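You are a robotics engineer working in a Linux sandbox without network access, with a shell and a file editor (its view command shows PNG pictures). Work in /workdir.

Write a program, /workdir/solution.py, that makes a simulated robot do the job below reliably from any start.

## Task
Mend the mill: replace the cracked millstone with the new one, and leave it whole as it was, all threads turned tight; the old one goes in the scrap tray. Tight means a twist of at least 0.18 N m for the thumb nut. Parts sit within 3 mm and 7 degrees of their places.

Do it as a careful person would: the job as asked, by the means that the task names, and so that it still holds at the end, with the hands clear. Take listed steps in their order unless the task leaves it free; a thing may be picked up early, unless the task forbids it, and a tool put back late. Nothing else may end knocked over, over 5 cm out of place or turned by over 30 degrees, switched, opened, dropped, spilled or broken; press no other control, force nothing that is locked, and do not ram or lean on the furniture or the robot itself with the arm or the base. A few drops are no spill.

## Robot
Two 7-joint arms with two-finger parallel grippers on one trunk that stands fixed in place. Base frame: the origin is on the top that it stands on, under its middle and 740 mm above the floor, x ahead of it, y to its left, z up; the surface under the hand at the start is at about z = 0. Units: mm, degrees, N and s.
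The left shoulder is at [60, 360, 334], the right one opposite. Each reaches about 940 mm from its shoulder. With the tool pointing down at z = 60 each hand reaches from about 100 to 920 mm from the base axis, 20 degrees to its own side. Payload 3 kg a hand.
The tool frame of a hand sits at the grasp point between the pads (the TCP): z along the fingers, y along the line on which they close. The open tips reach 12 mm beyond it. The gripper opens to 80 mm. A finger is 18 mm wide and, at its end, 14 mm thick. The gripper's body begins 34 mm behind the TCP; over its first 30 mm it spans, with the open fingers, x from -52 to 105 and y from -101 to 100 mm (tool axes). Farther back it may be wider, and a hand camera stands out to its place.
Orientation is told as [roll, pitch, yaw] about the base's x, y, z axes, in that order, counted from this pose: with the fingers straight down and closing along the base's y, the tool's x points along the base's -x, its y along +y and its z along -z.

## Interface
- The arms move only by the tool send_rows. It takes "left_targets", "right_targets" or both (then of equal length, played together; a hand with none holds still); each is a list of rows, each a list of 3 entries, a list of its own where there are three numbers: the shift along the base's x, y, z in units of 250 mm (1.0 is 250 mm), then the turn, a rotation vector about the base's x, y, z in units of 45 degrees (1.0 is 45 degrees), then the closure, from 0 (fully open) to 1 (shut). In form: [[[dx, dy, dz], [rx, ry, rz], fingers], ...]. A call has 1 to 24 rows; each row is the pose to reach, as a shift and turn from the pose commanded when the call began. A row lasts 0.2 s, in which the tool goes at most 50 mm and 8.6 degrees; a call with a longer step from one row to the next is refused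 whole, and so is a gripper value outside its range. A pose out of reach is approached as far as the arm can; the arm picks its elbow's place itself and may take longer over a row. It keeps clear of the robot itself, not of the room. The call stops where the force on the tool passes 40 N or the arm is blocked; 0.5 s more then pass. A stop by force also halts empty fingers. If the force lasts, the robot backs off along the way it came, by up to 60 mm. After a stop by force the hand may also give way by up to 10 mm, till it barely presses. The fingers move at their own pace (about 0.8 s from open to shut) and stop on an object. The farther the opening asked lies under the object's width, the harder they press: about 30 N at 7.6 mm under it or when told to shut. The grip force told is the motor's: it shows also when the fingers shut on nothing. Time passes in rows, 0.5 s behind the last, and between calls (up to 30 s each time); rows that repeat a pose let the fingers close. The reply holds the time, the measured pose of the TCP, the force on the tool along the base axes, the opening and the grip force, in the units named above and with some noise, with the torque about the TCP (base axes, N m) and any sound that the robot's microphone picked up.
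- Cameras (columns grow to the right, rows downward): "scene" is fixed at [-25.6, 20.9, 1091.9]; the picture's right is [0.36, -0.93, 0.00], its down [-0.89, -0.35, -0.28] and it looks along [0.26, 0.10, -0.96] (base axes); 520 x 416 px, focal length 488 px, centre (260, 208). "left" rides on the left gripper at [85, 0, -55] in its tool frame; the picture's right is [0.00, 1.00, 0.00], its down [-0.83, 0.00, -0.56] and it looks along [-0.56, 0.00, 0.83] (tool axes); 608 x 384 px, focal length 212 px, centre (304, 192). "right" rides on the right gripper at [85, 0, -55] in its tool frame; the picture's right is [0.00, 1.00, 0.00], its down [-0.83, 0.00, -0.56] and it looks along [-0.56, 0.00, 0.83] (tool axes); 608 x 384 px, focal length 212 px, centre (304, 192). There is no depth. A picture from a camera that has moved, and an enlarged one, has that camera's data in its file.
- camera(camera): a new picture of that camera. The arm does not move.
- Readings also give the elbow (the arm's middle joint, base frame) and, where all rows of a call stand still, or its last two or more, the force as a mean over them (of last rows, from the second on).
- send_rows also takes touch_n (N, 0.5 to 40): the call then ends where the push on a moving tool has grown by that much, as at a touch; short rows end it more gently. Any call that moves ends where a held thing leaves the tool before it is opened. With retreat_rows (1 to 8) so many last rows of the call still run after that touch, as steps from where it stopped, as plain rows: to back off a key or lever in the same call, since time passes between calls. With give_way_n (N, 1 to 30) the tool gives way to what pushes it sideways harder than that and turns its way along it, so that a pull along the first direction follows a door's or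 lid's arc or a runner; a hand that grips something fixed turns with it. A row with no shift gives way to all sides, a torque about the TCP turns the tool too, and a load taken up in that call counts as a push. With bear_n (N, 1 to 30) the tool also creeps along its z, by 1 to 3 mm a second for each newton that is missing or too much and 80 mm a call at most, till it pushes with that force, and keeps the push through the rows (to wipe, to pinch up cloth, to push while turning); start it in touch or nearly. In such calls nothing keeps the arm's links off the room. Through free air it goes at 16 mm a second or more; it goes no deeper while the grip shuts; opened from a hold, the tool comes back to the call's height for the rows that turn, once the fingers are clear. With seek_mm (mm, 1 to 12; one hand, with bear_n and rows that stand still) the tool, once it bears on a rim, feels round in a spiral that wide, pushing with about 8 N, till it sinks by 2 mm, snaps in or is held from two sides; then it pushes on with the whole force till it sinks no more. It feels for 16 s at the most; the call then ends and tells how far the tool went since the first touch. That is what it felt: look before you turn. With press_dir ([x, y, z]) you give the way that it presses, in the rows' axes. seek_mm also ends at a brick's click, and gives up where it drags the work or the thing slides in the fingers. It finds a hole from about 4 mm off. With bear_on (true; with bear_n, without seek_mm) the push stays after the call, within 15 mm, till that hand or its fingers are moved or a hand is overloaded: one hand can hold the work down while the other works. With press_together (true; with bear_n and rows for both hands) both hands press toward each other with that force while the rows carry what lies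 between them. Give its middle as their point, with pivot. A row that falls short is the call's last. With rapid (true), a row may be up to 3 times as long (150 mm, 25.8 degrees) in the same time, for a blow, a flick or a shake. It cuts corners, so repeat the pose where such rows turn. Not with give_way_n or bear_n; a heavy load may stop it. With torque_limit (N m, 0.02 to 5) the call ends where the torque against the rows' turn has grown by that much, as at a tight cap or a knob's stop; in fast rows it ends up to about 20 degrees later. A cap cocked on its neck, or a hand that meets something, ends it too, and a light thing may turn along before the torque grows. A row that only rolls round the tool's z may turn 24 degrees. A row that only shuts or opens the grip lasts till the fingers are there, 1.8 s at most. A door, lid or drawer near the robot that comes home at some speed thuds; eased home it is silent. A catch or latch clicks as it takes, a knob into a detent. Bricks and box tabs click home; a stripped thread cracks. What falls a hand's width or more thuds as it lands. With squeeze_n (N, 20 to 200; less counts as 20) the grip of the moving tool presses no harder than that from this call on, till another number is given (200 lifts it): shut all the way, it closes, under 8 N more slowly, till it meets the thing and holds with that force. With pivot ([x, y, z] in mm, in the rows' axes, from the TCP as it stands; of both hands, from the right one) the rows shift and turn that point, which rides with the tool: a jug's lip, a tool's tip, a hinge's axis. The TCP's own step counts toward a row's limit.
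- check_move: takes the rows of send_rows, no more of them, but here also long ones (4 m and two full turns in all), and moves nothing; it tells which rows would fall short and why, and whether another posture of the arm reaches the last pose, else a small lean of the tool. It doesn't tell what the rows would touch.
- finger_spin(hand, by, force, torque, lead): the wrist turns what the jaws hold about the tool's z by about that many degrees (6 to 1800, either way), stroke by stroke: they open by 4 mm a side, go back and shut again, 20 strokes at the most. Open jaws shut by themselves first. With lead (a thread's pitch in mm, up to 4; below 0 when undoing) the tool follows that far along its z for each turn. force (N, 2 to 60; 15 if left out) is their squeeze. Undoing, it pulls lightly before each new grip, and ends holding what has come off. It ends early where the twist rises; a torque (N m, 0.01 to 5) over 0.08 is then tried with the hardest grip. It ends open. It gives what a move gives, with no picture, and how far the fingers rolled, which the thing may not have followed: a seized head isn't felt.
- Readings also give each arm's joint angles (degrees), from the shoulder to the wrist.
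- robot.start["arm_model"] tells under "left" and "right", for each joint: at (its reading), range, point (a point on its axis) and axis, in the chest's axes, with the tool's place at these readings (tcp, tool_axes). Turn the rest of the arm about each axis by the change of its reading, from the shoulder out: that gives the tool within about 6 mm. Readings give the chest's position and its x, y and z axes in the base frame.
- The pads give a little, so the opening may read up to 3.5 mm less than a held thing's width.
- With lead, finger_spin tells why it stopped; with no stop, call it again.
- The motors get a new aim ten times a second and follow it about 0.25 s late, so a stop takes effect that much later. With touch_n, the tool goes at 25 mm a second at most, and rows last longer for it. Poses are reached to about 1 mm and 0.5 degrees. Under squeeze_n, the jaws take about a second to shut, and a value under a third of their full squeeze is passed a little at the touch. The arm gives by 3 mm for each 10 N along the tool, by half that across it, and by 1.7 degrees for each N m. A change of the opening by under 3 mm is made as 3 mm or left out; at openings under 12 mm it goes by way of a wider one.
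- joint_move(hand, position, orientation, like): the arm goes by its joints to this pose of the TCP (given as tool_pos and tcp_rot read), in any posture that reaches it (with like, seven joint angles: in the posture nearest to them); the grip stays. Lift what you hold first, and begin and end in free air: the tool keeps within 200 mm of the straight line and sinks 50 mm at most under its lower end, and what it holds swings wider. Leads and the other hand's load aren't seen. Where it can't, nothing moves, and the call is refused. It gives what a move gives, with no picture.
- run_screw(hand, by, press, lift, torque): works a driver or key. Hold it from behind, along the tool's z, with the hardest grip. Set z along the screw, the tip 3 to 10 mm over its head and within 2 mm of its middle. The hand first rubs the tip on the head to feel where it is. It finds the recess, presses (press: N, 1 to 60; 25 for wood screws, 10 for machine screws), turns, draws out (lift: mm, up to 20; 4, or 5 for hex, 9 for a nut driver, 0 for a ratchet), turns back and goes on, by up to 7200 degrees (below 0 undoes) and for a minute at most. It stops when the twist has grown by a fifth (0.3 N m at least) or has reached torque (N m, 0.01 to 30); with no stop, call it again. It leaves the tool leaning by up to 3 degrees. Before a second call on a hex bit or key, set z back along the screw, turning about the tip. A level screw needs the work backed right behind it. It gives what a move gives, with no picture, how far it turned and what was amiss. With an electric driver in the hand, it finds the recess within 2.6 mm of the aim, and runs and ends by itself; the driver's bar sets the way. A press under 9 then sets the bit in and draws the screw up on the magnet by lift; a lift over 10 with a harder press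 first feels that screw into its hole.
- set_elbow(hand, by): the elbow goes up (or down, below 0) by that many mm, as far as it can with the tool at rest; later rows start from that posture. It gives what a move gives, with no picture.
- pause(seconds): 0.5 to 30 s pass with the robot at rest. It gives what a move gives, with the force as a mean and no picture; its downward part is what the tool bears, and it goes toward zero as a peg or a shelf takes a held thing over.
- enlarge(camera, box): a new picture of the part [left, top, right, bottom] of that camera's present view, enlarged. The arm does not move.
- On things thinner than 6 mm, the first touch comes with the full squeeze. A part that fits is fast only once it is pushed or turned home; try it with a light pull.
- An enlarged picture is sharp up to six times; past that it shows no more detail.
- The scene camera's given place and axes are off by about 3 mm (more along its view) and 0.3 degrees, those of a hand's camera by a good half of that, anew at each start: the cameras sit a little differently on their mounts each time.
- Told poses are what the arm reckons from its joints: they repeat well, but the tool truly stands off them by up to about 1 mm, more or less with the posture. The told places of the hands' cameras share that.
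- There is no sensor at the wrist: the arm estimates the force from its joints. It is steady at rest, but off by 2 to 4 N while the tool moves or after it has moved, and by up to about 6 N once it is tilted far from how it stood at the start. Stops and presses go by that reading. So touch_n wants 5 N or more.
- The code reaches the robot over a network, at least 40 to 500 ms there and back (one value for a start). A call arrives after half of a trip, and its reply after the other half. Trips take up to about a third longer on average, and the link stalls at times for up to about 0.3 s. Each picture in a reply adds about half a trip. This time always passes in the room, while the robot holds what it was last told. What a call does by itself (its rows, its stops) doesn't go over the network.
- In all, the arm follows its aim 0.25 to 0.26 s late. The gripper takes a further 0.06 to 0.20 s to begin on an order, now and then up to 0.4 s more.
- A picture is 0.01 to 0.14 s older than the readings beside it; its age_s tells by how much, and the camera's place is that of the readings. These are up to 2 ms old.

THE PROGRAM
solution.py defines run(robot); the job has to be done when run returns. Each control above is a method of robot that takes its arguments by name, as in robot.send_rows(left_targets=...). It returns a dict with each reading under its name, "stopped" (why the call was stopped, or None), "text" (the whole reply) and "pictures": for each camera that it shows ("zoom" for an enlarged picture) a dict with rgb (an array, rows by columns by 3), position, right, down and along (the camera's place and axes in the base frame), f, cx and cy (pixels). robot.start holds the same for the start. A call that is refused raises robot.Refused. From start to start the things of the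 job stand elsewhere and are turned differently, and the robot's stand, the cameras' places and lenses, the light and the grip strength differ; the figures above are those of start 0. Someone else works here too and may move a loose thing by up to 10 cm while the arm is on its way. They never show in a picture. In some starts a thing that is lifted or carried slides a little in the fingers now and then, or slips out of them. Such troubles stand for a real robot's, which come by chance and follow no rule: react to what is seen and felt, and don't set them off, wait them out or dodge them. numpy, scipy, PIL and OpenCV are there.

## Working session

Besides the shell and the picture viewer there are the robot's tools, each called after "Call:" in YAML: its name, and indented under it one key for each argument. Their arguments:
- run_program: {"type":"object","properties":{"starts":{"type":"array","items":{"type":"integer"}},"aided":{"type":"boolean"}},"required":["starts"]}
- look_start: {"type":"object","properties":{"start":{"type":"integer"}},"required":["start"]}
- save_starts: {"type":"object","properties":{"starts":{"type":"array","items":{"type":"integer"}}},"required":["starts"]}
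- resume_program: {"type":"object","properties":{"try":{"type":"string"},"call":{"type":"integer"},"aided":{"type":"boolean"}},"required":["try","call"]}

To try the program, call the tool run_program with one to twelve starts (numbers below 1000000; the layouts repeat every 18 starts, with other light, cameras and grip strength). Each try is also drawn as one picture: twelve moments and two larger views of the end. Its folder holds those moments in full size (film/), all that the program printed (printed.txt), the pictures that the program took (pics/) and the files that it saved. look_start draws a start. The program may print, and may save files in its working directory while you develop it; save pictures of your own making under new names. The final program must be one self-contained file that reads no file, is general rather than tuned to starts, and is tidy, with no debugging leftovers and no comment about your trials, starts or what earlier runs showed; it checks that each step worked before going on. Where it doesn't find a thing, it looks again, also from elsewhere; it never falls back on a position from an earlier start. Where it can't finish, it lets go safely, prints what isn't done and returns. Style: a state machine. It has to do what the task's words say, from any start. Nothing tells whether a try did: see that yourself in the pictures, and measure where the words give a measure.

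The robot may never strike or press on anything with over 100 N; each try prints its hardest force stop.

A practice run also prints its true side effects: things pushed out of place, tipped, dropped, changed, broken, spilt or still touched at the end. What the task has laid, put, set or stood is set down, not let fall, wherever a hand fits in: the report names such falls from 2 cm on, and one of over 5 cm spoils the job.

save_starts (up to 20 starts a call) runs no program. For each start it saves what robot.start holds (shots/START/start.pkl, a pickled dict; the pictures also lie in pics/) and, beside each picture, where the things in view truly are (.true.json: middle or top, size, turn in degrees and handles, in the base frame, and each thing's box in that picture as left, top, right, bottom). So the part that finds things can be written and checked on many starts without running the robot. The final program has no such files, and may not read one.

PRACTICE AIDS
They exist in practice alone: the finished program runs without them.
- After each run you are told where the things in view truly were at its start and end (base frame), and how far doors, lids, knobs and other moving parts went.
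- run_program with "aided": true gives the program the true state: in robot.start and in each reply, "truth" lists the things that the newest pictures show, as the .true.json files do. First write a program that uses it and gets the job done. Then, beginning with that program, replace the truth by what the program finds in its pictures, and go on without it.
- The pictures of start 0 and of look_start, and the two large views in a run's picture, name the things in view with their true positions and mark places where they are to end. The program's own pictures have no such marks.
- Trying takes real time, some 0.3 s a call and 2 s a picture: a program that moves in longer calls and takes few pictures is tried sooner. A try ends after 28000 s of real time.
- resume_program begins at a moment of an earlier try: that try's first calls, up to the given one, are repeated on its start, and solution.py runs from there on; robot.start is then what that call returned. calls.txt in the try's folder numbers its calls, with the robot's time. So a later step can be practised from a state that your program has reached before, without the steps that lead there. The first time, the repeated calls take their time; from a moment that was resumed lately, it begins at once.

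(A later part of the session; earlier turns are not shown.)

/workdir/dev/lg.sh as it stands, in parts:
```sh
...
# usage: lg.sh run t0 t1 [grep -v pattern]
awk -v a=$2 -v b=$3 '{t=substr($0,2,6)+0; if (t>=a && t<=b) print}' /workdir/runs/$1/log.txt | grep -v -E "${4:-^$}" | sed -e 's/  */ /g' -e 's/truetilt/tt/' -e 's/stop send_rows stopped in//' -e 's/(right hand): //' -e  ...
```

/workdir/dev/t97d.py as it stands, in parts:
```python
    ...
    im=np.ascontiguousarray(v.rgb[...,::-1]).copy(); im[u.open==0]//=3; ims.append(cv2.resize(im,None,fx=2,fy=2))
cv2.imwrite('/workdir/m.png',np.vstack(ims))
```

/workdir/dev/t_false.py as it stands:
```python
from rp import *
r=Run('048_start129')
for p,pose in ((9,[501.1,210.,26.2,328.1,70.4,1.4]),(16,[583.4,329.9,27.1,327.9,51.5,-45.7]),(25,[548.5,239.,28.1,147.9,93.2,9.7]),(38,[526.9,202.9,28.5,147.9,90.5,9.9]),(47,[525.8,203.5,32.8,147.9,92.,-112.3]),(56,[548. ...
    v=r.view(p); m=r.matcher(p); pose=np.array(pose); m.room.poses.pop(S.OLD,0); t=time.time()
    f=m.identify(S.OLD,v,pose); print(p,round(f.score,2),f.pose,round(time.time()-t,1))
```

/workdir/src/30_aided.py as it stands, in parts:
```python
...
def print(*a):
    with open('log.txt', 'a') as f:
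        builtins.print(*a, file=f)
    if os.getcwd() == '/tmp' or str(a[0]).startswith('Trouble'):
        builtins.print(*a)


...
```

View /workdir/runs/052_start98/film/07_223s.png

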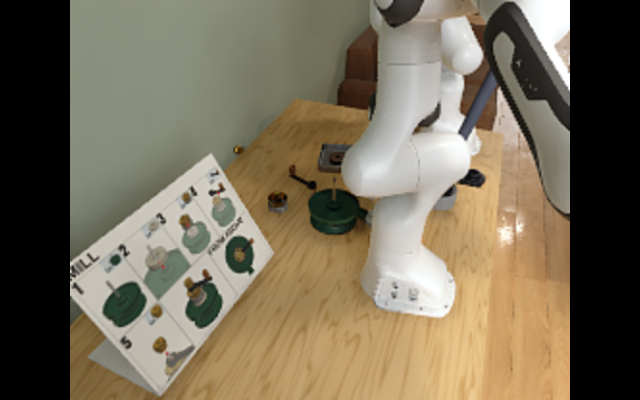

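```bash
cd /workdir && for d in 026_start44 026_start62 026_start80 027_start87 029_start123 029_start141 030_start123 030_start141 040_start116 040_start123 042_start137 050_start105 052_start98; do echo "== $d"; grep -A12 SLIDE runs/$d/log.txt | awk '/APPROACH/{exit} {print}' | grep -v -E 'SLIDE|elbow|sweep|identify|hunt' | sed -e 's/  */ /g' -e 's/stop send_rows stopped in//' -e 's/(right hand): //' -e 's/the force on the tool changed by as much as was asked; the commanded pose now l/touch/' -e 's/ERR.*//' | cut -c1-150; done
```

```text
== 026_start44
[ 197.8 c125 p 22] travel of 576 () cost 265 [119.8 64. 29. 163.9 0. 0. ] NoneType 0.5s
[ 197.8 c126 p 23] check new millstone 0.28 [159.1 193.4 -0. -0. -0. -30.3] 
[ 203.6 c131 p 25]  row 5 touch [141.8 191.8 28.4] 0.0
[ 210.3 c136 p 26] check new millstone 0.67 [136.9 67.8 -0. -0. -0. -32.2] 
== 026_start62
[ 197.4 c128 p 21] travel of 576 () cost 269 [120.1 60.7 29. 165.3 0. 0. ] NoneType 0.5s
[ 197.4 c129 p 22] check new millstone 0.33 [158.4 192.6 -0. -0. -0. -31.3] 
[ 203.3 c134 p 24]  row 5 touch [143. 188.7 28.2] 0.0
[ 209.9 c139 p 25] check new millstone 0.62 [135.8 68.9 -0. -0. -0. -31. ] 
== 026_start80
[ 192.9 c120 p 22] travel of 576 () cost 268 [119.7 64.8 29. 163.5 0. 0. ] NoneType 0.5s
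[ 192.9 c121 p 23] check new millstone 0.34 [157.9 192.9 -0. -0. -0. -31.7] 
[ 198.6 c126 p 25]  row 5 touch [141.7 192.7 28.2] 0.0
[ 205.0 c131 p 26] check new millstone 0.62 [135.6 67.9 -0. -0. -0. -32. ] 
== 027_start87
[ 457.3 c161 p 38] travel of 576 () cost 267 [110.9 110.1 29. 276.7 0. 0. ] NoneType 0.6s
[ 457.3 c162 p 39] check new millstone 0.48 [218.2 188.2 0. 0. -0. 0.6] 
[ 457.3 c163 p 40] check new millstone 0.49 [218.2 188.3 0. 0. -0. 0.5] 
== 029_start123
[ 225.9 c129 p 25] travel of 576 () cost 229 [119.1 105.1 29. 137.3 0. 0. ] NoneType 0.6s
[ 225.9 c130 p 26] check new millstone 0.42 [219.3 188.3 -0. 0.1 -0. -0.5] 
[ 230.8 c133 p 26]  row 5 touch [218.8 188.2 28.6] 0.0
[ 237.8 c138 p 27] check new millstone 0.62 [121.2 106.7 -0. -0.4 -0. 3.1] 
== 029_start141
[ 191.3 c120 p 22] travel of 576 () cost 264 [ 93.4 127.8 29. 277.7 0. 0. ] NoneType 0.8s
[ 191.3 c121 p 23] check new millstone 0.55 [217.9 188.1 -0. -0.3 0. 2.9] 
[ 191.3 c122 p 24] check new millstone 0.55 [217.6 188.1 -0. 2.6 0. -2.2] 
[ 196.2 c125 p 24]  row 5 touch [206.6 193.2 28.4] 0.0
[ 203.6 c130 p 25] check new millstone 0.60 [109.8 125.5 -0. 0.4 0. 1.5] 
== 030_start123
[ 218.9 c127 p 24] travel of 576 () cost 230 [119. 105.1 29. 137.4 0. 0. ] NoneType 0.5s
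[ 218.9 c128 p 25] check new millstone 0.42 [219.1 188.2 -0. -0.4 -0. 0.8] 
[ 223.8 c131 p 25]  row 5 touch [217.7 188.9 28.5] 0.0
[ 230.7 c136 p 26] check new millstone 0.63 [121.9 106. -0. 0.4 -0. 1.5] 
== 030_start141
[ 187.8 c120 p 22] travel of 576 () cost 264 [ 93.4 127.8 29. 277.7 0. 0. ] NoneType 0.5s
[ 187.8 c121 p 23] check new millstone 0.57 [218.4 187.5 -0. 0.4 -0. -0.7] 
[ 192.5 c124 p 23]  row 5 touch [206.4 192.9 25.9] 0.0
[ 196.1 c125 p 23]  row 14 the force on the tool passed its limit at 40 N (the readings are from after th [ 97.2 132. 12.6] 0.3
[ 199.2 c129 p 24] check new millstone 0.01 [ 99.2 121.8 -0. -0.3 0. -4.1] 
[ 199.2 c131 p 26] check new millstone 0.01 [ 99.2 122. -0. -0.3 -0. -0.4] 
== 040_start116
[ 246.3 c132 p 24] travel of 576 () cost 271 [120. 59.5 29. 165.7 0. 0. ] NoneType 0.7s
[ 246.3 c133 p 25] check new millstone 0.47 [157.6 193.1 -0. -31.3 -0. -2.9] 
[ 246.3 c134 p 26] check new millstone 0.50 [157.5 193. -0. -34.2 -0. 0.4] 
[ 251.7 c137 p 26]  row 5 touch [143.6 188.4 29.2] 0.0
[ 258.4 c142 p 27] check new millstone 0.67 [135.2 67. 0. -33.8 -0. 0.8] 
== 040_start123
[ 239.8 c131 p 25] travel of 576 () cost 229 [119.2 105.2 29. 137.3 0. 0. ] NoneType 0.7s
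[ 239.8 c132 p 26] check new millstone 0.45 [219.4 188.2 -0. 0.3 -0. -1. ] 
[ 245.0 c135 p 26]  row 5 touch [217.5 188.6 28.6] 0.0
[ 251.9 c140 p 27] check new millstone 0.63 [123.9 108.8 -0. -0.7 -0. 2.2] 
[ 251.9 c141 p 28] check new millstone 0.62 [123.9 108.8 -0. 1.5 -0. -1.6] 
== 042_start137
[ 216.3 c 3 p 1] travel of 576 () cost 428 [ 251.5 -140. 29. -57.4 0. 0. ] NoneType 1.0s
[ 216.3 c 4 p 2] check cracked millstone 0.64 [ 204.9 -123.6 -0. -43.2 -0. -0.2] 
[ 222.5 c 7 p 2]  row 5 touch [ 204.4 -122.8 28.6] 0.0
[ 223.4 c 8 p 2]  row 2 the force on the tool passed its limit at 40 N (the readings are from after the [ 208.3 -124.8 28.4] 0.0
[ 227.2 c 11 p 3] check cracked millstone 0.63 [ 204.9 -124.2 -0. -43.5 -0. 1.9] 
[ 227.2 c 12 p 4] check cracked millstone 0.64 [ 205. -124.2 -0. -41.6 -0. -1.4] 
[ 227.2 c 12 p 4] END done False
== 050_start105
[ 268.7 c138 p 26] travel of 576 () cost 239 [119.1 104.9 29. 137.2 0. 0. ] NoneType 0.9s
[ 268.7 c139 p 27] check new millstone 0.44 [217.7 187.6 0. 0.6 -0. -0.7] 
[ 274.4 c142 p 27]  row 5 touch [219.1 188. 28.2] 0.0
[ 282.2 c147 p 28] check new millstone 0.61 [121.2 108.3 -0. -0.1 -0. 0.4] 
[ 282.2 c148 p 29] check new millstone 0.62 [121.2 108.3 -0. 0.3 -0. -0.9] 
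== 052_start98
[ 215.8 c 63 p 14] travel of 576 () cost 265 [118.8 60.2 29. 165.5 0. 0. ] NoneType 0.7s
[ 215.8 c 64 p 15] check new millstone 0.48 [ 157.9 192.9 -0. -127.3 -0. 3.1] 
[ 215.8 c 65 p 16] check new millstone 0.48 [ 157.8 193. -0. -124.2 -0. 0.1] 
[ 220.5 c 68 p 16]  row 5 touch [141.2 189. 28.5] 0.0
[ 222.3 c 69 p 16]  row 7 the force on the tool passed its limit at 40 N (the readings are from after the [133. 139.3 28.5] 0.4
[ 224.7 c 72 p 17] check new millstone 0.64 [ 150.8 160.8 -0. -124.1 -0. 1.2] 
[ 224.7 c 73 p 18] check new millstone 0.65 [ 150.8 160.8 -0. -122.9 -0. 0.2] 
```

```bash
cd /workdir && ./build.sh 00_head.py 10_arm.py 20_room.py 25_sight.py 40_job.py && awk 'length>125{print FILENAME": "FNR": "length}' solution.py; python -m pyflakes solution.py 2>&1 | head; grep -n -i -E "truth|debug|open\(|pickle|start [0-9]|trial run" solution.py; wc -l solution.py; cd dev && python t_false.py; diff ../old/src_050/25_sight.py ../src/25_sight.py
```

```text
python3.13: No module named pyflakes
1833 solution.py
9 0.14 [522.8 218.8  29.2 139.5  99.3  20.3] 3.6
16 0.06 [615.2 311.2  27.1  56.2  92.9  34. ] 3.4
25 0.02 [514.3 235.9   9.4  73.5  19.7  26.2] 3.5
38 0.09 [504.7 206.4  28.3 321.5  97.5  -6.8] 3.2
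47 0.11 [513.1 213.1  28.5 327.9  88.    6.1] 3.2
56 0.11 [520.9  46.9  28.9  39.9  95.   20.1] 2.5
3 0.05 [295.4 342.8  28.2  42.7  94.4 -59.6] 3.2
8 0.04 [132.9 338.3  26.5 309.   66.2   8.1] 3.2
6 0.64 [302.5  70.2  58.3 233.7  17.5  14.1] 4.4
224a225,235
>     def unexplained(self, name, view):
>         """The view with the edges of all other known things masked out."""
>         rest = copy.copy(view)
>         rest.open = view.open.copy()
>         for other, pose in self.room.poses.items():
>             for _, marks in self.sightings(other, [view] * (other != name), pose):
>                 ends = [view.project(place(marks.points + side * SHAPES[other].spacing * marks.runs, pose))
>                         for side in (-0.5, 0.5)]
>                 cv2.polylines(rest.open, np.stack(ends, 1).astype(np.int32), False, 0, int(4 * view.scale(pose[:3])) + 1)
>         return rest
> 
309a321
>         masked = [self.unexplained(name, view) for view in views] if name in self.room.handled else views
312c324,325
<             scores.append(rate([(view, marks) for view in views], poses, shape.spacing / 2 + 1))
---
>             sightings = [(view, marks) for view in (views if self.room.threaded(poses[0]) else masked)]
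>             scores.append(rate(sightings, poses, shape.spacing / 2 + 1))
334c347
<         """For each stance, the poses in which the thing may rest at the spots: on a relief, or else on the table."""
---
>         """For each stance, the poses in which the thing may rest at the spots: on a relief, or else on table or pan."""
335a349
>         spots = at(spots, PAN_FLOOR * (apart(spots, self.room.poses[MILL]) < 66) if name in PARTS else 0)
340c354
<                 poses = shape.resting(shape.centred(at((0, 0), 0, yaw, tilt, spin))) + at(spots)
---
>                 poses = shape.resting(shape.centred(at((0, 0), 0, yaw, tilt, spin))) + spots
345c359
<         """Rounds of groups of poses: on the spindle, on the table and, if it may have fallen, on or by other things."""
---
>         """Rounds of groups of poses: on the spindle, on the table and, if it may have fallen, on or between other things."""
352c366,367
<                 self.lying(name, by_things, [*stances, *PARTS[name].leaning], room.relief())]
---
>                 self.lying(name, by_things, [*stances, *PARTS[name].leaning], room.relief()),
>                 self.lying(name, by_things, stances)]
451c466
<             for pose, score in matcher.sweep(name, views, groups, 6, 360 if handled else 45)[:3]:
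---
>             for pose, score in matcher.sweep(name, views, groups, *((16, 360) if handled else (6, 45)))[:3]:
```

Call:
run_program:
  starts: [174,175,176,177,178,179,180,181,182,183,184,185]

```text
start 174: the program ran to its end; ended at 429 s after 232 calls; force stops 0; side effects: none; picture: runs/053_start174/film.png
truly, at the start (base frame, mm): new millstone middle [206.0, 210.0, 8.0], turned -46.0 degrees; runner stone middle [310.0, 50.0, 107.0], turned -90.0 degrees; mill crank middle [310.0, 11.0, 142.0], turned -90.0 degrees; thumb nut middle [310.0, 50.0, 145.0], turned -90.0 degrees; cracked millstone middle [310.0, 50.0, 72.0], turned -90.0 degrees; leaflet middle [560.0, 278.0, 133.0], turned -102.0 degrees
truly, at the end (base frame, mm): new millstone middle [310.0, 50.0, 72.0], turned -91.0 degrees; runner stone middle [310.0, 49.0, 106.0], turned -89.0 degrees; mill crank middle [310.0, 11.0, 142.0], turned -90.0 degrees; thumb nut middle [310.0, 50.0, 145.0], turned -111.0 degrees; cracked millstone middle [361.0, -248.0, 12.0], turned 169.0 degrees; scrap tray top [361.0, -248.0, 4.0], turned -99.0 degrees; scrap tray middle [361.0, -248.0, 15.0], turned -99.0 degrees

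start 175: the program ran to its end; ended at 460 s after 245 calls; force stops 0; side effects: none; picture: runs/053_start175/film.png
truly, at the start (base frame, mm): new millstone middle [279.0, 191.0, 8.0], turned -56.0 degrees; runner stone middle [255.0, 28.0, 107.0], turned -135.0 degrees; mill crank middle [227.0, 1.0, 142.0], turned -135.0 degrees; thumb nut middle [255.0, 28.0, 145.0], turned -135.0 degrees; cracked millstone middle [255.0, 28.0, 72.0], turned -135.0 degrees; scrap tray top [101.0, -99.0, 4.0], turned -107.0 degrees; leaflet middle [596.0, 25.0, 133.0], turned -149.0 degrees
truly, at the end (base frame, mm): new millstone middle [255.0, 28.0, 72.0], turned -45.0 degrees; runner stone middle [255.0, 28.0, 106.0], turned -136.0 degrees; mill crank middle [227.0, 1.0, 142.0], turned -136.0 degrees; thumb nut middle [254.0, 28.0, 145.0], turned -138.0 degrees; cracked millstone middle [98.0, -99.0, 12.0], turned 92.0 degrees; scrap tray top [101.0, -99.0, 4.0], turned -107.0 degrees; scrap tray middle [101.0, -99.0, 15.0], turned -107.0 degrees; poppy seed mill middle [246.0, 37.0, 75.0], turned -136.0 degrees

start 176: the program ran to its end; ended at 498 s after 328 calls; force stops 1, the hardest at 40 N; side effects: none; picture: runs/053_start176/film.png
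truly, at the start (base frame, mm): new millstone middle [303.0, 411.0, 8.0], turned -108.0 degrees; runner stone middle [260.0, 150.0, 107.0], turned -90.0 degrees; mill crank middle [260.0, 111.0, 142.0], turned -90.0 degrees; thumb nut middle [260.0, 150.0, 145.0], turned -90.0 degrees; cracked millstone middle [260.0, 150.0, 72.0], turned -90.0 degrees; scrap tray top [258.0, -25.0, 4.0], turned -109.0 degrees; leaflet middle [501.0, 503.0, 133.0], turned -90.0 degrees; poppy seed mill middle [248.0, 150.0, 75.0], turned -90.0 degrees; scrap tray middle [258.0, -25.0, 15.0], turned -109.0 degrees
truly, at the end (base frame, mm): new millstone middle [260.0, 150.0, 72.0], turned -91.0 degrees; runner stone middle [260.0, 150.0, 106.0], turned -89.0 degrees; mill crank middle [260.0, 111.0, 142.0], turned -90.0 degrees; thumb nut middle [259.0, 150.0, 145.0], turned -79.0 degrees; cracked millstone middle [261.0, -24.0, 12.0], turned -119.0 degrees; scrap tray top [258.0, -25.0, 4.0], turned -109.0 degrees; scrap tray middle [258.0, -25.0, 15.0], turned -109.0 degrees; poppy seed mill middle [247.0, 150.0, 75.0], turned -89.0 degrees

start 177: the program ran to its end; ended at 586 s after 284 calls; force stops 0; side effects: none; picture: runs/053_start177/film.png
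truly, at the start (base frame, mm): new millstone middle [218.0, 188.0, 8.0], turned -91.0 degrees; runner stone middle [310.0, 150.0, 107.0], turned -90.0 degrees; mill crank middle [310.0, 111.0, 142.0], turned -90.0 degrees; thumb nut middle [310.0, 150.0, 145.0], turned -90.0 degrees; cracked millstone middle [310.0, 150.0, 72.0], turned -90.0 degrees; scrap tray top [194.0, -96.0, 4.0], turned -127.0 degrees; leaflet middle [440.0, 484.0, 133.0], turned -105.0 degrees; poppy seed mill middle [298.0, 150.0, 75.0], turned -90.0 degrees
truly, at the end (base frame, mm): new millstone middle [310.0, 150.0, 72.0], turned 0.0 degrees; runner stone middle [310.0, 150.0, 106.0], turned -90.0 degrees; mill crank middle [309.0, 111.0, 142.0], turned -92.0 degrees; thumb nut middle [310.0, 150.0, 145.0], turned -127.0 degrees; cracked millstone middle [197.0, -99.0, 12.0], turned -64.0 degrees; scrap tray top [194.0, -97.0, 4.0], turned -127.0 degrees; scrap tray middle [194.0, -97.0, 15.0], turned -127.0 degrees; poppy seed mill middle [298.0, 150.0, 75.0], turned -90.0 degrees

start 178: the program ran to its end; ended at 490 s after 258 calls; force stops 0; side effects: none; picture: runs/053_start178/film.png
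truly, at the start (base frame, mm): new millstone middle [347.0, 50.0, 8.0], turned -95.0 degrees; runner stone middle [310.0, 150.0, 107.0], turned -90.0 degrees; mill crank middle [310.0, 111.0, 142.0], turned -90.0 degrees; thumb nut middle [310.0, 150.0, 145.0], turned -90.0 degrees; cracked millstone middle [310.0, 150.0, 72.0], turned -90.0 degrees; scrap tray top [201.0, -86.0, 4.0], turned -92.0 degrees; leaflet middle [545.0, 448.0, 133.0], turned -94.0 degrees
truly, at the end (base frame, mm): new millstone middle [310.0, 149.0, 72.0], turned -93.0 degrees; runner stone middle [311.0, 149.0, 106.0], turned -91.0 degrees; mill crank middle [310.0, 110.0, 142.0], turned -91.0 degrees; thumb nut middle [310.0, 149.0, 145.0], turned -130.0 degrees; cracked millstone middle [199.0, -86.0, 12.0], turned -152.0 degrees; scrap tray top [201.0, -86.0, 4.0], turned -92.0 degrees; scrap tray middle [201.0, -86.0, 15.0], turned -92.0 degrees; poppy seed mill middle [298.0, 150.0, 75.0], turned -91.0 degrees

start 179: the program ran to its end; ended at 503 s after 266 calls; force stops 0; side effects: none; picture: runs/053_start179/film.png
truly, at the start (base frame, mm): new millstone middle [259.0, 240.0, 8.0], turned 120.0 degrees; runner stone middle [360.0, 100.0, 107.0], turned -90.0 degrees; mill crank middle [360.0, 61.0, 142.0], turned -90.0 degrees; thumb nut middle [360.0, 100.0, 145.0], turned -90.0 degrees; cracked millstone middle [360.0, 100.0, 72.0], turned -90.0 degrees; scrap tray top [259.0, -133.0, 4.0], turned -104.0 degrees; leaflet middle [509.0, 436.0, 133.0], turned -82.0 degrees; poppy seed mill middle [348.0, 100.0, 75.0], turned -90.0 degrees
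truly, at the end (base frame, mm): new millstone middle [360.0, 99.0, 72.0], turned 90.0 degrees; runner stone middle [360.0, 99.0, 106.0], turned -90.0 degrees; mill crank middle [359.0, 61.0, 142.0], turned -91.0 degrees; thumb nut middle [360.0, 100.0, 145.0], turned -138.0 degrees; cracked millstone middle [258.0, -134.0, 12.0], turned -164.0 degrees; scrap tray top [259.0, -133.0, 4.0], turned -104.0 degrees; scrap tray middle [259.0, -133.0, 15.0], turned -104.0 degrees; poppy seed mill middle [348.0, 100.0, 75.0], turned -90.0 degrees

start 180: the program ran to its end; ended at 513 s after 235 calls; force stops 0; side effects: none; picture: runs/053_start180/film.png
truly, at the start (base frame, mm): new millstone middle [283.0, 387.0, 8.0], turned 24.0 degrees; runner stone middle [360.0, 100.0, 107.0], turned -90.0 degrees; mill crank middle [360.0, 61.0, 142.0], turned -90.0 degrees; thumb nut middle [360.0, 100.0, 145.0], turned -90.0 degrees; cracked millstone middle [360.0, 100.0, 72.0], turned -90.0 degrees; scrap tray top [243.0, -90.0, 4.0], turned -70.0 degrees; leaflet middle [600.0, 467.0, 133.0], turned -86.0 degrees; poppy seed mill middle [348.0, 100.0, 75.0], turned -90.0 degrees
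truly, at the end (base frame, mm): new millstone middle [360.0, 100.0, 72.0], turned -1.0 degrees; runner stone middle [360.0, 100.0, 106.0], turned -90.0 degrees; mill crank middle [360.0, 61.0, 142.0], turned -91.0 degrees; thumb nut middle [360.0, 100.0, 145.0], turned -139.0 degrees; cracked millstone middle [241.0, -92.0, 12.0], turned -56.0 degrees; scrap tray top [243.0, -90.0, 4.0], turned -70.0 degrees; scrap tray middle [243.0, -90.0, 15.0], turned -70.0 degrees; poppy seed mill middle [348.0, 100.0, 75.0], turned -90.0 degrees

start 181: the program ran to its end; ended at 453 s after 238 calls; force stops 0; side effects: none; picture: runs/053_start181/film.png
truly, at the start (base frame, mm): new millstone middle [275.0, 295.0, 8.0], turned -44.0 degrees; runner stone middle [260.0, 150.0, 107.0], turned -90.0 degrees; mill crank middle [260.0, 111.0, 142.0], turned -90.0 degrees; thumb nut middle [260.0, 150.0, 145.0], turned -90.0 degrees; cracked millstone middle [260.0, 150.0, 72.0], turned -90.0 degrees; scrap tray top [259.0, -119.0, 4.0], turned -90.0 degrees; leaflet middle [547.0, 327.0, 133.0], turned -91.0 degrees
truly, at the end (base frame, mm): new millstone middle [260.0, 150.0, 72.0], turned -2.0 degrees; runner stone middle [260.0, 150.0, 106.0], turned -91.0 degrees; mill crank middle [258.0, 111.0, 142.0], turned -92.0 degrees; thumb nut middle [260.0, 150.0, 145.0], turned -139.0 degrees; cracked millstone middle [256.0, -121.0, 12.0], turned -131.0 degrees; scrap tray top [259.0, -119.0, 4.0], turned -90.0 degrees; scrap tray middle [259.0, -119.0, 15.0], turned -90.0 degrees

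start 182: the program ran to its end; ended at 427 s after 235 calls; force stops 0; side effects: none; picture: runs/053_start182/film.png
truly, at the start (base frame, mm): new millstone middle [349.0, 362.0, 8.0], turned -109.0 degrees; runner stone middle [310.0, 150.0, 107.0], turned -90.0 degrees; mill crank middle [310.0, 111.0, 142.0], turned -90.0 degrees; thumb nut middle [310.0, 150.0, 145.0], turned -90.0 degrees; cracked millstone middle [310.0, 150.0, 72.0], turned -90.0 degrees; scrap tray top [156.0, -96.0, 4.0], turned -104.0 degrees; leaflet middle [575.0, 378.0, 133.0], turned -79.0 degrees
truly, at the end (base frame, mm): new millstone middle [310.0, 150.0, 72.0], turned -91.0 degrees; runner stone middle [310.0, 150.0, 106.0], turned -90.0 degrees; mill crank middle [310.0, 111.0, 142.0], turned -91.0 degrees; thumb nut middle [310.0, 150.0, 145.0], turned -123.0 degrees; cracked millstone middle [154.0, -96.0, 12.0], turned 165.0 degrees; scrap tray top [156.0, -96.0, 4.0], turned -104.0 degrees; scrap tray middle [156.0, -96.0, 15.0], turned -104.0 degrees; poppy seed mill middle [298.0, 150.0, 75.0], turned -90.0 degrees

start 183: the program ran to its end; ended at 476 s after 263 calls; force stops 0; side effects: none; picture: runs/053_start183/film.png
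truly, at the start (base frame, mm): new millstone middle [436.0, 79.0, 8.0], turned -119.0 degrees; runner stone middle [325.0, 99.0, 107.0], turned -135.0 degrees; mill crank middle [298.0, 71.0, 142.0], turned -135.0 degrees; thumb nut middle [325.0, 99.0, 145.0], turned -135.0 degrees; cracked millstone middle [325.0, 99.0, 72.0], turned -135.0 degrees; scrap tray top [251.0, -70.0, 4.0], turned -147.0 degrees; leaflet middle [672.0, 251.0, 133.0], turned -122.0 degrees
truly, at the end (base frame, mm): new millstone middle [325.0, 99.0, 72.0], turned -135.0 degrees; runner stone middle [325.0, 99.0, 106.0], turned -135.0 degrees; mill crank middle [297.0, 72.0, 142.0], turned -136.0 degrees; thumb nut middle [325.0, 99.0, 145.0], turned -122.0 degrees; cracked millstone middle [254.0, -76.0, 12.0], turned -101.0 degrees; scrap tray top [251.0, -70.0, 4.0], turned -147.0 degrees; scrap tray middle [251.0, -70.0, 15.0], turned -147.0 degrees; poppy seed mill middle [317.0, 107.0, 75.0], turned -135.0 degrees

start 184: the program ran to its end; ended at 457 s after 242 calls; force stops 0; side effects: none; picture: runs/053_start184/film.png
truly, at the start (base frame, mm): new millstone middle [289.0, 137.0, 8.0], turned -145.0 degrees; runner stone middle [360.0, 0.0, 107.0], turned -90.0 degrees; mill crank middle [360.0, -39.0, 142.0], turned -90.0 degrees; thumb nut middle [360.0, 0.0, 145.0], turned -90.0 degrees; cracked millstone middle [360.0, 0.0, 72.0], turned -90.0 degrees; scrap tray top [437.0, -177.0, 4.0], turned -108.0 degrees; scrap tray middle [437.0, -177.0, 15.0], turned -108.0 degrees; leaflet middle [492.0, 354.0, 133.0], turned -78.0 degrees; poppy seed mill middle [348.0, 0.0, 75.0], turned -90.0 degrees
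truly, at the end (base frame, mm): new millstone middle [360.0, 0.0, 72.0], turned 180.0 degrees; runner stone middle [360.0, 0.0, 106.0], turned -90.0 degrees; mill crank middle [359.0, -39.0, 142.0], turned -91.0 degrees; thumb nut middle [360.0, 0.0, 145.0], turned -80.0 degrees; cracked millstone middle [431.0, -178.0, 12.0], turned -158.0 degrees; scrap tray top [437.0, -177.0, 4.0], turned -108.0 degrees; scrap tray middle [437.0, -177.0, 15.0], turned -108.0 degrees; poppy seed mill middle [348.0, 0.0, 75.0], turned -90.0 degrees

start 185: the program ran to its end; ended at 1029 s after 515 calls; force stops 0; side effects: none; picture: runs/053_start185/film.png
truly, at the start (base frame, mm): new millstone middle [291.0, 219.0, 8.0], turned -81.0 degrees; runner stone middle [360.0, 0.0, 107.0], turned -90.0 degrees; mill crank middle [360.0, -39.0, 142.0], turned -90.0 degrees; thumb nut middle [360.0, 0.0, 145.0], turned -90.0 degrees; cracked millstone middle [360.0, 0.0, 72.0], turned -90.0 degrees; scrap tray top [374.0, -234.0, 4.0], turned -72.0 degrees; leaflet middle [570.0, 282.0, 133.0], turned -93.0 degrees; scrap tray middle [374.0, -234.0, 15.0], turned -72.0 degrees
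truly, at the end (base frame, mm): new millstone middle [360.0, 0.0, 72.0], turned -91.0 degrees; runner stone middle [360.0, 0.0, 106.0], turned -90.0 degrees; mill crank middle [359.0, -39.0, 142.0], turned -92.0 degrees; thumb nut middle [360.0, 0.0, 145.0], turned -80.0 degrees; cracked millstone middle [376.0, -247.0, 12.0], turned -126.0 degrees; scrap tray top [377.0, -237.0, 4.0], turned -72.0 degrees; scrap tray middle [377.0, -237.0, 15.0], turned -72.0 degrees; poppy seed mill middle [348.0, 0.0, 75.0], turned -90.0 degrees
```

```bash
cd /workdir && cp solution.py old/solution_053.py && cp -r src old/src_053 && for n in 176 185; do echo == $n; cat runs/053_start$n/printed.txt; ls runs/053_start$n/pics/*.png | wc -l; awk '{printf "%s:%s:%s ", $1,$2,substr($4,1,5)} {if (length($5)) print $0}' runs/053_start$n/calls.txt | grep -o -E "[0-9]+:[0-9.]+:(camer|finge|set_e)" | tr '\n' ' '; echo; done; head -c 600 runs/053_start176/calls.txt
```

```text
== 176
68
2:1.5:camer 7:9.8:camer 9:11.7:camer 124:211.1:camer 127:212.8:camer 137:217.5:camer 318:478.5:finge 319:490.2:finge 
== 185
135
2:3.4:camer 7:14.1:camer 10:17.0:camer 86:168.2:camer 122:271.3:camer 162:354.9:camer 204:436.3:camer 206:453.6:camer 209:474.6:camer 229:537.9:camer 262:602.8:camer 320:699.1:camer 369:767.7:camer 436:839.1:camer 505:1008.8:finge 506:1020.7:finge 
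1 1.4 s send_rows
2 1.5 s camera
3 4.2 s joint_move
4 6.7 s joint_move
5 8.1 s joint_move
6 9.7 s send_rows
7 9.8 s camera
8 11.6 s send_rows
9 11.7 s camera
10 32.9 s enlarge
11 35.4 s enlarge
12 35.8 s check_move
13 38.1 s send_rows
14 38.2 s enlarge
15 38.4 s check_move
16 42.4 s send_rows
17 42.5 s enlarge
18 42.8 s check_move
19 45.8 s send_rows
20 45.9 s enlarge
21 48.7 s check_move
22 50.3 s send_rows
23 50.4 s enlarge
24 51.7 s send_rows
25 53.7 s send_rows
26 53.8 s check_move
27 53.9 s check_move
28 54.9 s send_rows
29 57.5 s send_rows
30 58.8 s send_rows
31 62.0 s send_rows
32 63.0 
```

View /workdir/runs/053_start185/film.png

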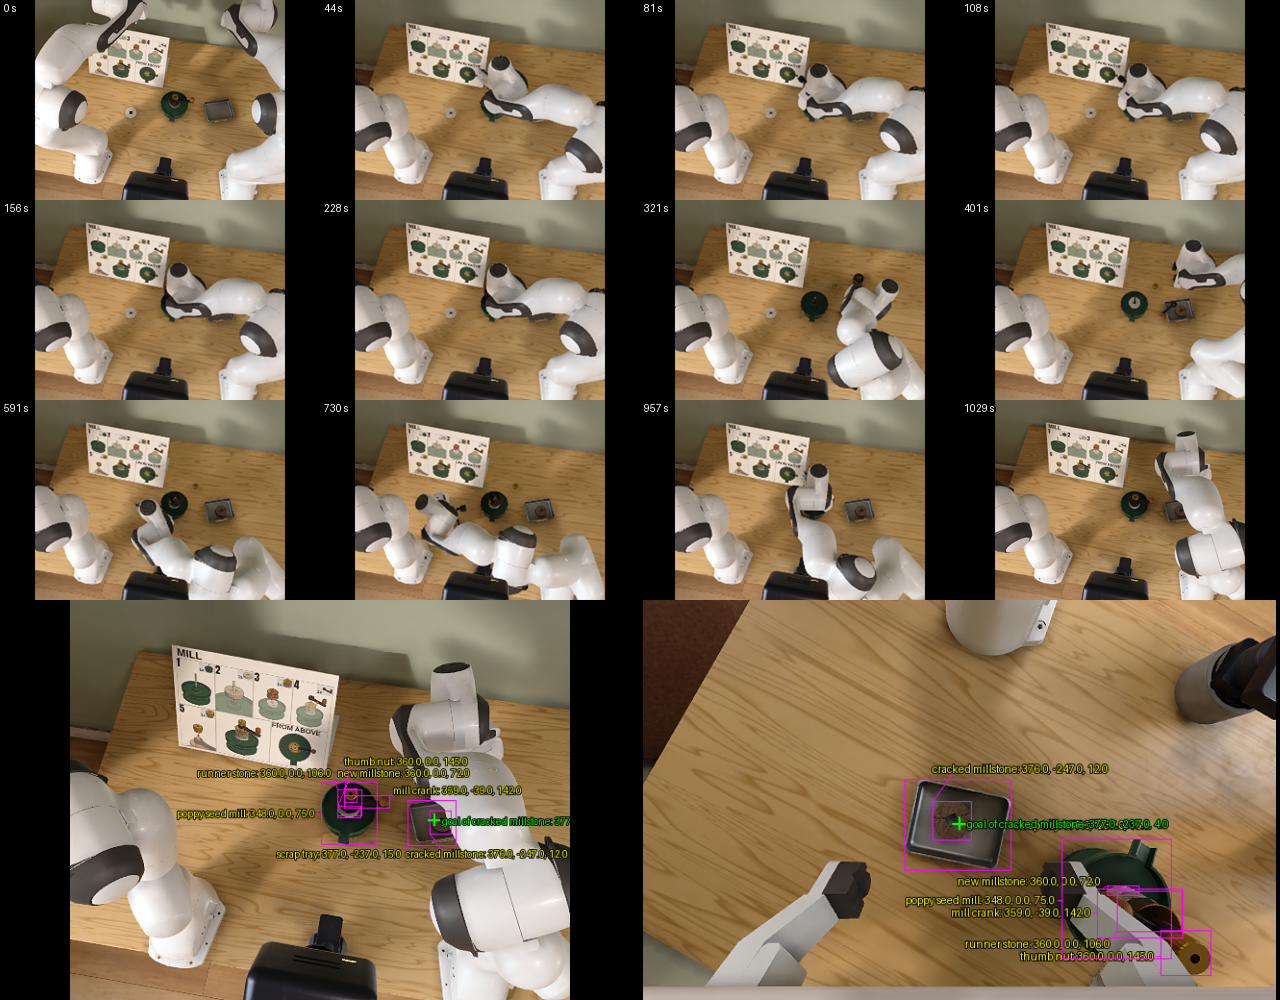

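```bash
cd /workdir && cat > dev/sheet.py <<'E'
"""sheet.py run first last [cols]: contact sheet of a try's own pictures, with call numbers and times"""
import sys,glob,os,json,cv2,numpy as np
d='/workdir/runs/'+sys.argv[1]; a,b=int(sys.argv[2]),int(sys.argv[3]); cols=int(sys.argv[4]) if len(sys.argv)>4 else 8
F=sorted((f for f in glob.glob(d+'/pics/*.png') if not os.path.basename(f).startswith('000_')),key=lambda f:int(os.path.basename(f).split('_')[0]))
C=[l.split() for l in open(d+'/calls.txt') if l.split()[3] in ('camera','enlarge')]
w=1920//cols; h=w*384//608; ims=[]
for f,c in zip(F,C):
    if a<=int(c[0])<=b:
        im=cv2.resize(cv2.imread(f),(w,h),interpolation=cv2.INTER_AREA); im=(255*(im/255.)**.8).astype(np.uint8)
        cv2.putText(im,f'c{c[0]} {float(c[1]):.0f}s',(3,13),0,.45,(0,0,0),3); cv2.putText(im,f'c{c[0]} {float(c[1]):.0f}s',(3,13),0,.45,(255,255,255),1); ims.append(im)
print(len(F),len(C),len(ims))
cv2.imwrite('/workdir/m.png',np.vstack([np.hstack((ims+[0*ims[0]]*cols)[k:k+cols]) for k in range(0,len(ims),cols)]))
E
python dev/sheet.py 053_start185 70 330 9
```

```text
132 132 85
```

View /workdir/m.png

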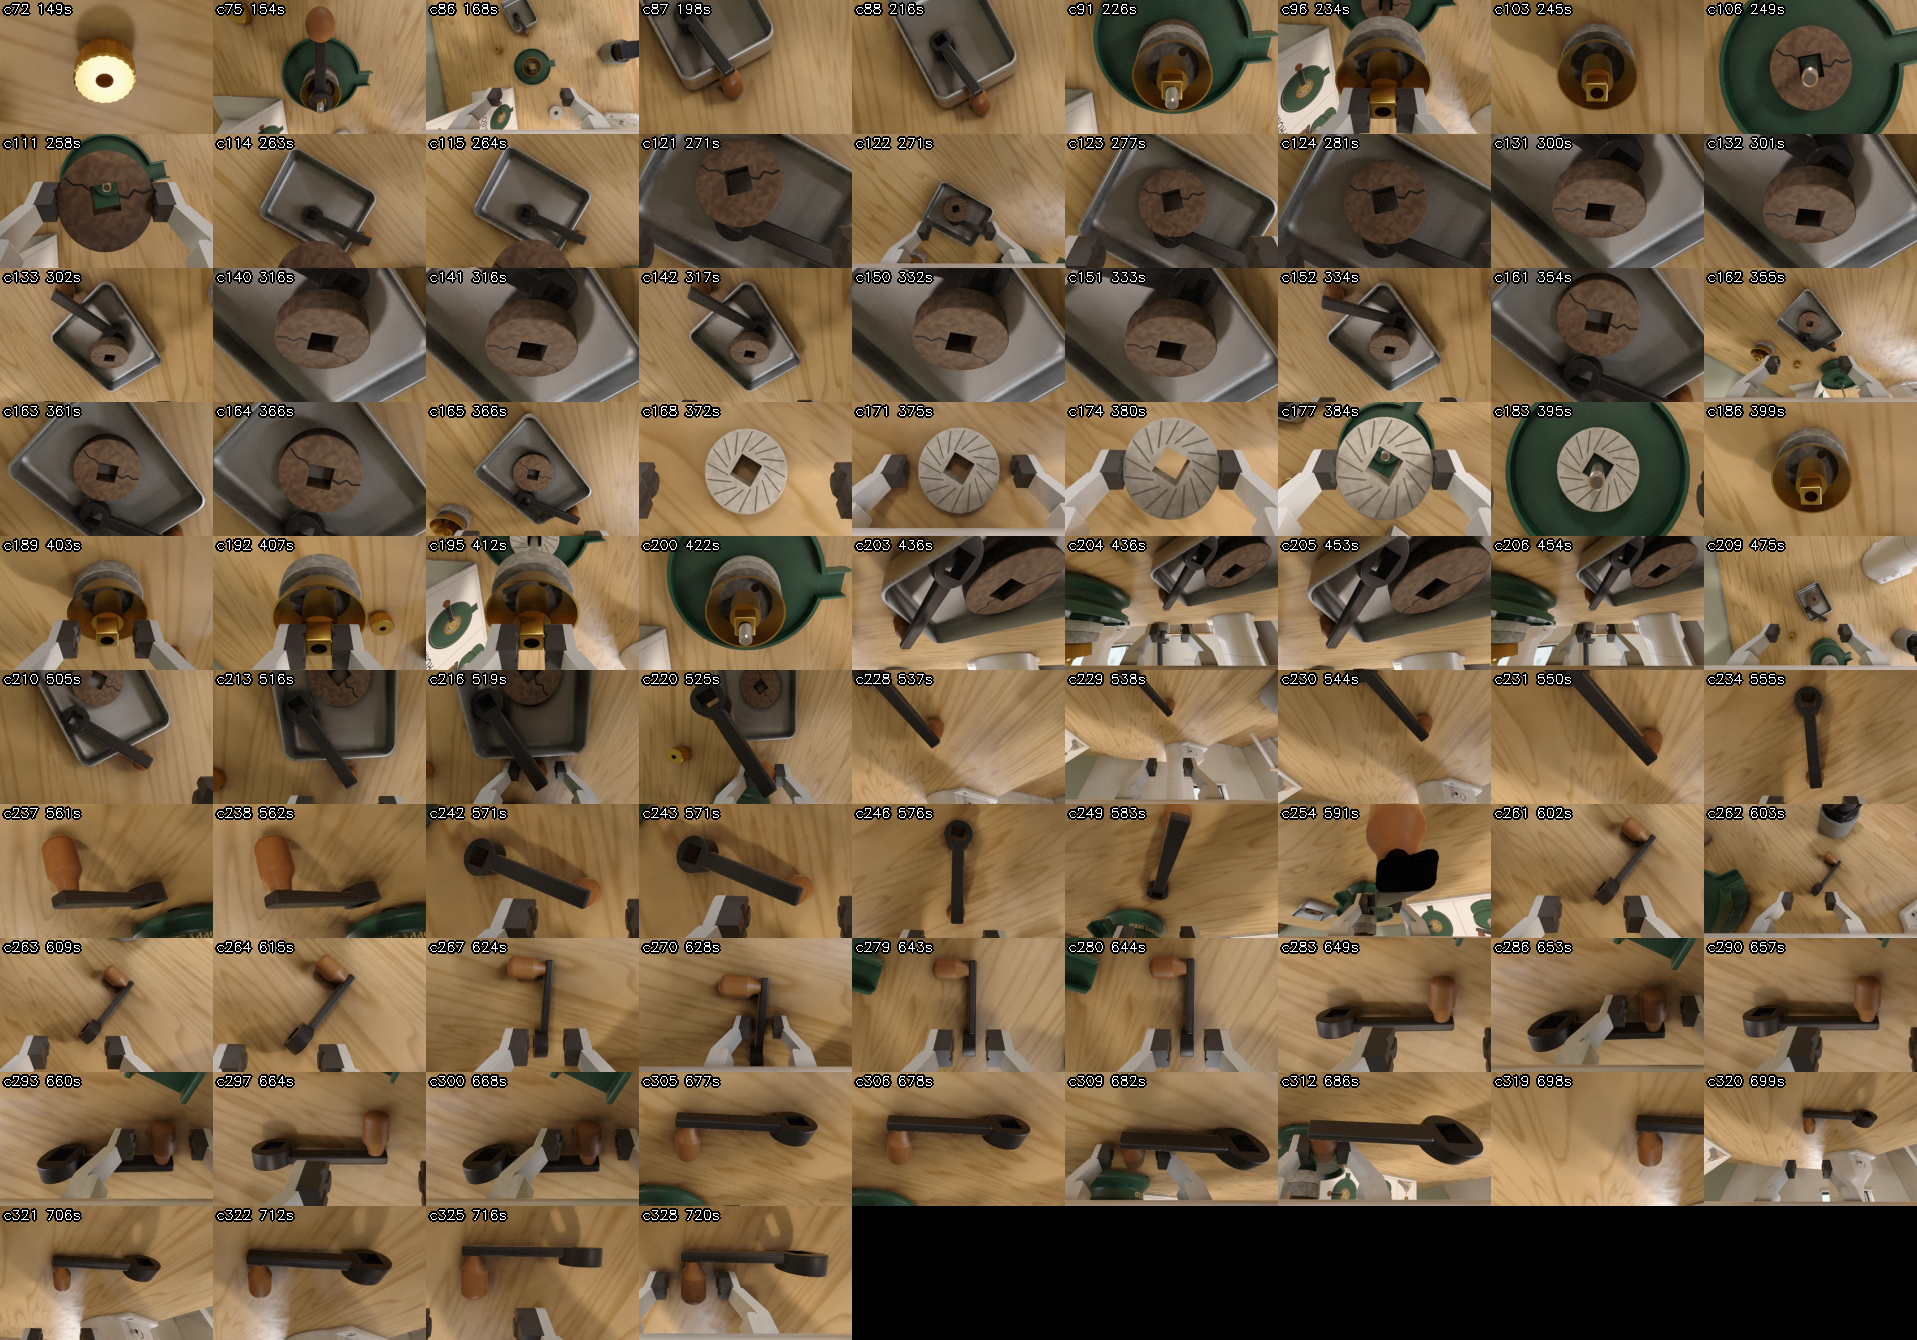

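```bash
cd /workdir && python dev/sheet.py 053_start176 95 300 8; sed -n 110,290p runs/053_start176/calls.txt | awk '{printf "%s:%s:%s ", $1,$2,substr($4,1,3)}'
```

```text
65 65 46
110:191.9:enl 111:194.0:che 112:196.0:sen 113:196.1:enl 114:197.7:sen 115:198.7:sen 116:200.7:sen 117:202.0:sen 118:203.0:sen 119:203.1:enl 120:203.8:che 121:207.2:sen 122:210.6:sen 123:210.7:enl 124:211.1:cam 125:211.9:enl 126:212.4:enl 127:212.8:cam 128:213.5:enl 129:214.4:che 130:214.5:che 131:214.8:che 132:214.9:che 133:215.1:che 134:215.2:che 135:215.4:che 136:217.4:sen 137:217.5:cam 138:219.3:enl 139:220.0:che 140:220.2:che 141:220.4:che 142:224.4:sen 143:228.6:sen 144:228.7:enl 145:230.0:sen 146:230.8:sen 147:230.9:che 148:231.9:sen 149:232.3:che 150:232.5:che 151:232.7:che 152:232.9:che 153:234.1:sen 154:234.2:enl 155:235.4:sen 156:236.2:sen 157:236.3:che 158:237.5:sen 159:237.8:che 160:238.0:che 161:238.2:che 162:238.3:che 163:239.5:sen 164:240.3:sen 165:240.4:enl 166:241.8:sen 167:242.6:sen 168:242.8:che 169:243.9:sen 170:244.3:che 171:244.4:che 172:244.6:che 173:244.8:che 174:246.0:sen 175:246.8:sen 176:246.9:enl 177:248.2:sen 178:249.0:sen 179:249.1:che 180:250.3:sen 181:250.7:che 182:250.8:che 183:251.0:che 184:252.0:che 185:252.2:che 186:252.4:che 187:252.6:che 188:252.8:che 189:253.0:che 190:256.6:sen 191:260.2:sen 192:260.3:enl 193:260.7:enl 194:262.0:sen 195:264.0:sen 196:265.7:sen 197:267.8:sen 198:267.9:enl 199:270.0:che 200:274.4:sen 201:275.4:sen 202:277.5:sen 203:278.8:sen 204:279.8:sen 205:279.9:enl 206:280.3:enl 207:280.7:enl 208:281.3:che 209:284.3:sen 210:284.4:enl 211:284.8:enl 212:286.0:sen 213:288.0:sen 214:288.1:enl 215:290.1:sen 216:292.1:sen 217:292.2:enl 218:292.7:che 219:296.3:sen 220:296.4:enl 221:297.5:sen 222:300.9:sen 223:304.3:sen 224:305.6:sen 225:307.4:sen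 226:307.5:enl 227:308.1:che 228:312.1:sen 229:312.2:enl 230:313.7:sen 231:315.7:sen 232:315.8:enl 233:317.5:sen 234:319.5:sen 235:319.6:enl 236:320.4:che 237:323.3:sen 238:323.4:enl 239:324.8:sen 240:327.3:sen 241:327.4:enl 242:335.1:sen 243:336.3:sen 244:337.3:sen 245:338.9:sen 246:339.0:enl 247:339.7:che 248:341.9:sen 249:342.7:sen 250:342.8:enl 251:344.0:sen 252:346.0:sen 253:346.1:enl 254:347.7:sen 255:349.7:sen 256:349.8:enl 257:350.2:che 258:353.2:sen 259:353.3:enl 260:354.6:sen 261:357.9:sen 262:359.2:sen 263:360.6:sen 264:360.7:enl 265:361.5:che 266:364.4:sen 267:365.2:sen 268:365.3:enl 269:366.4:sen 270:367.2:sen 271:369.2:sen 272:369.3:enl 273:371.3:sen 274:373.3:sen 275:374.1:sen 276:374.2:enl 277:374.9:che 278:377.9:sen 279:378.1:enl 280:379.4:sen 281:381.2:sen 282:381.3:enl 283:386.1:sen 284:387.2:sen 285:387.3:che 286:387.4:che 287:389.1:sen 288:390.5:sen 289:393.9:sen 290:394.9:sen 
```

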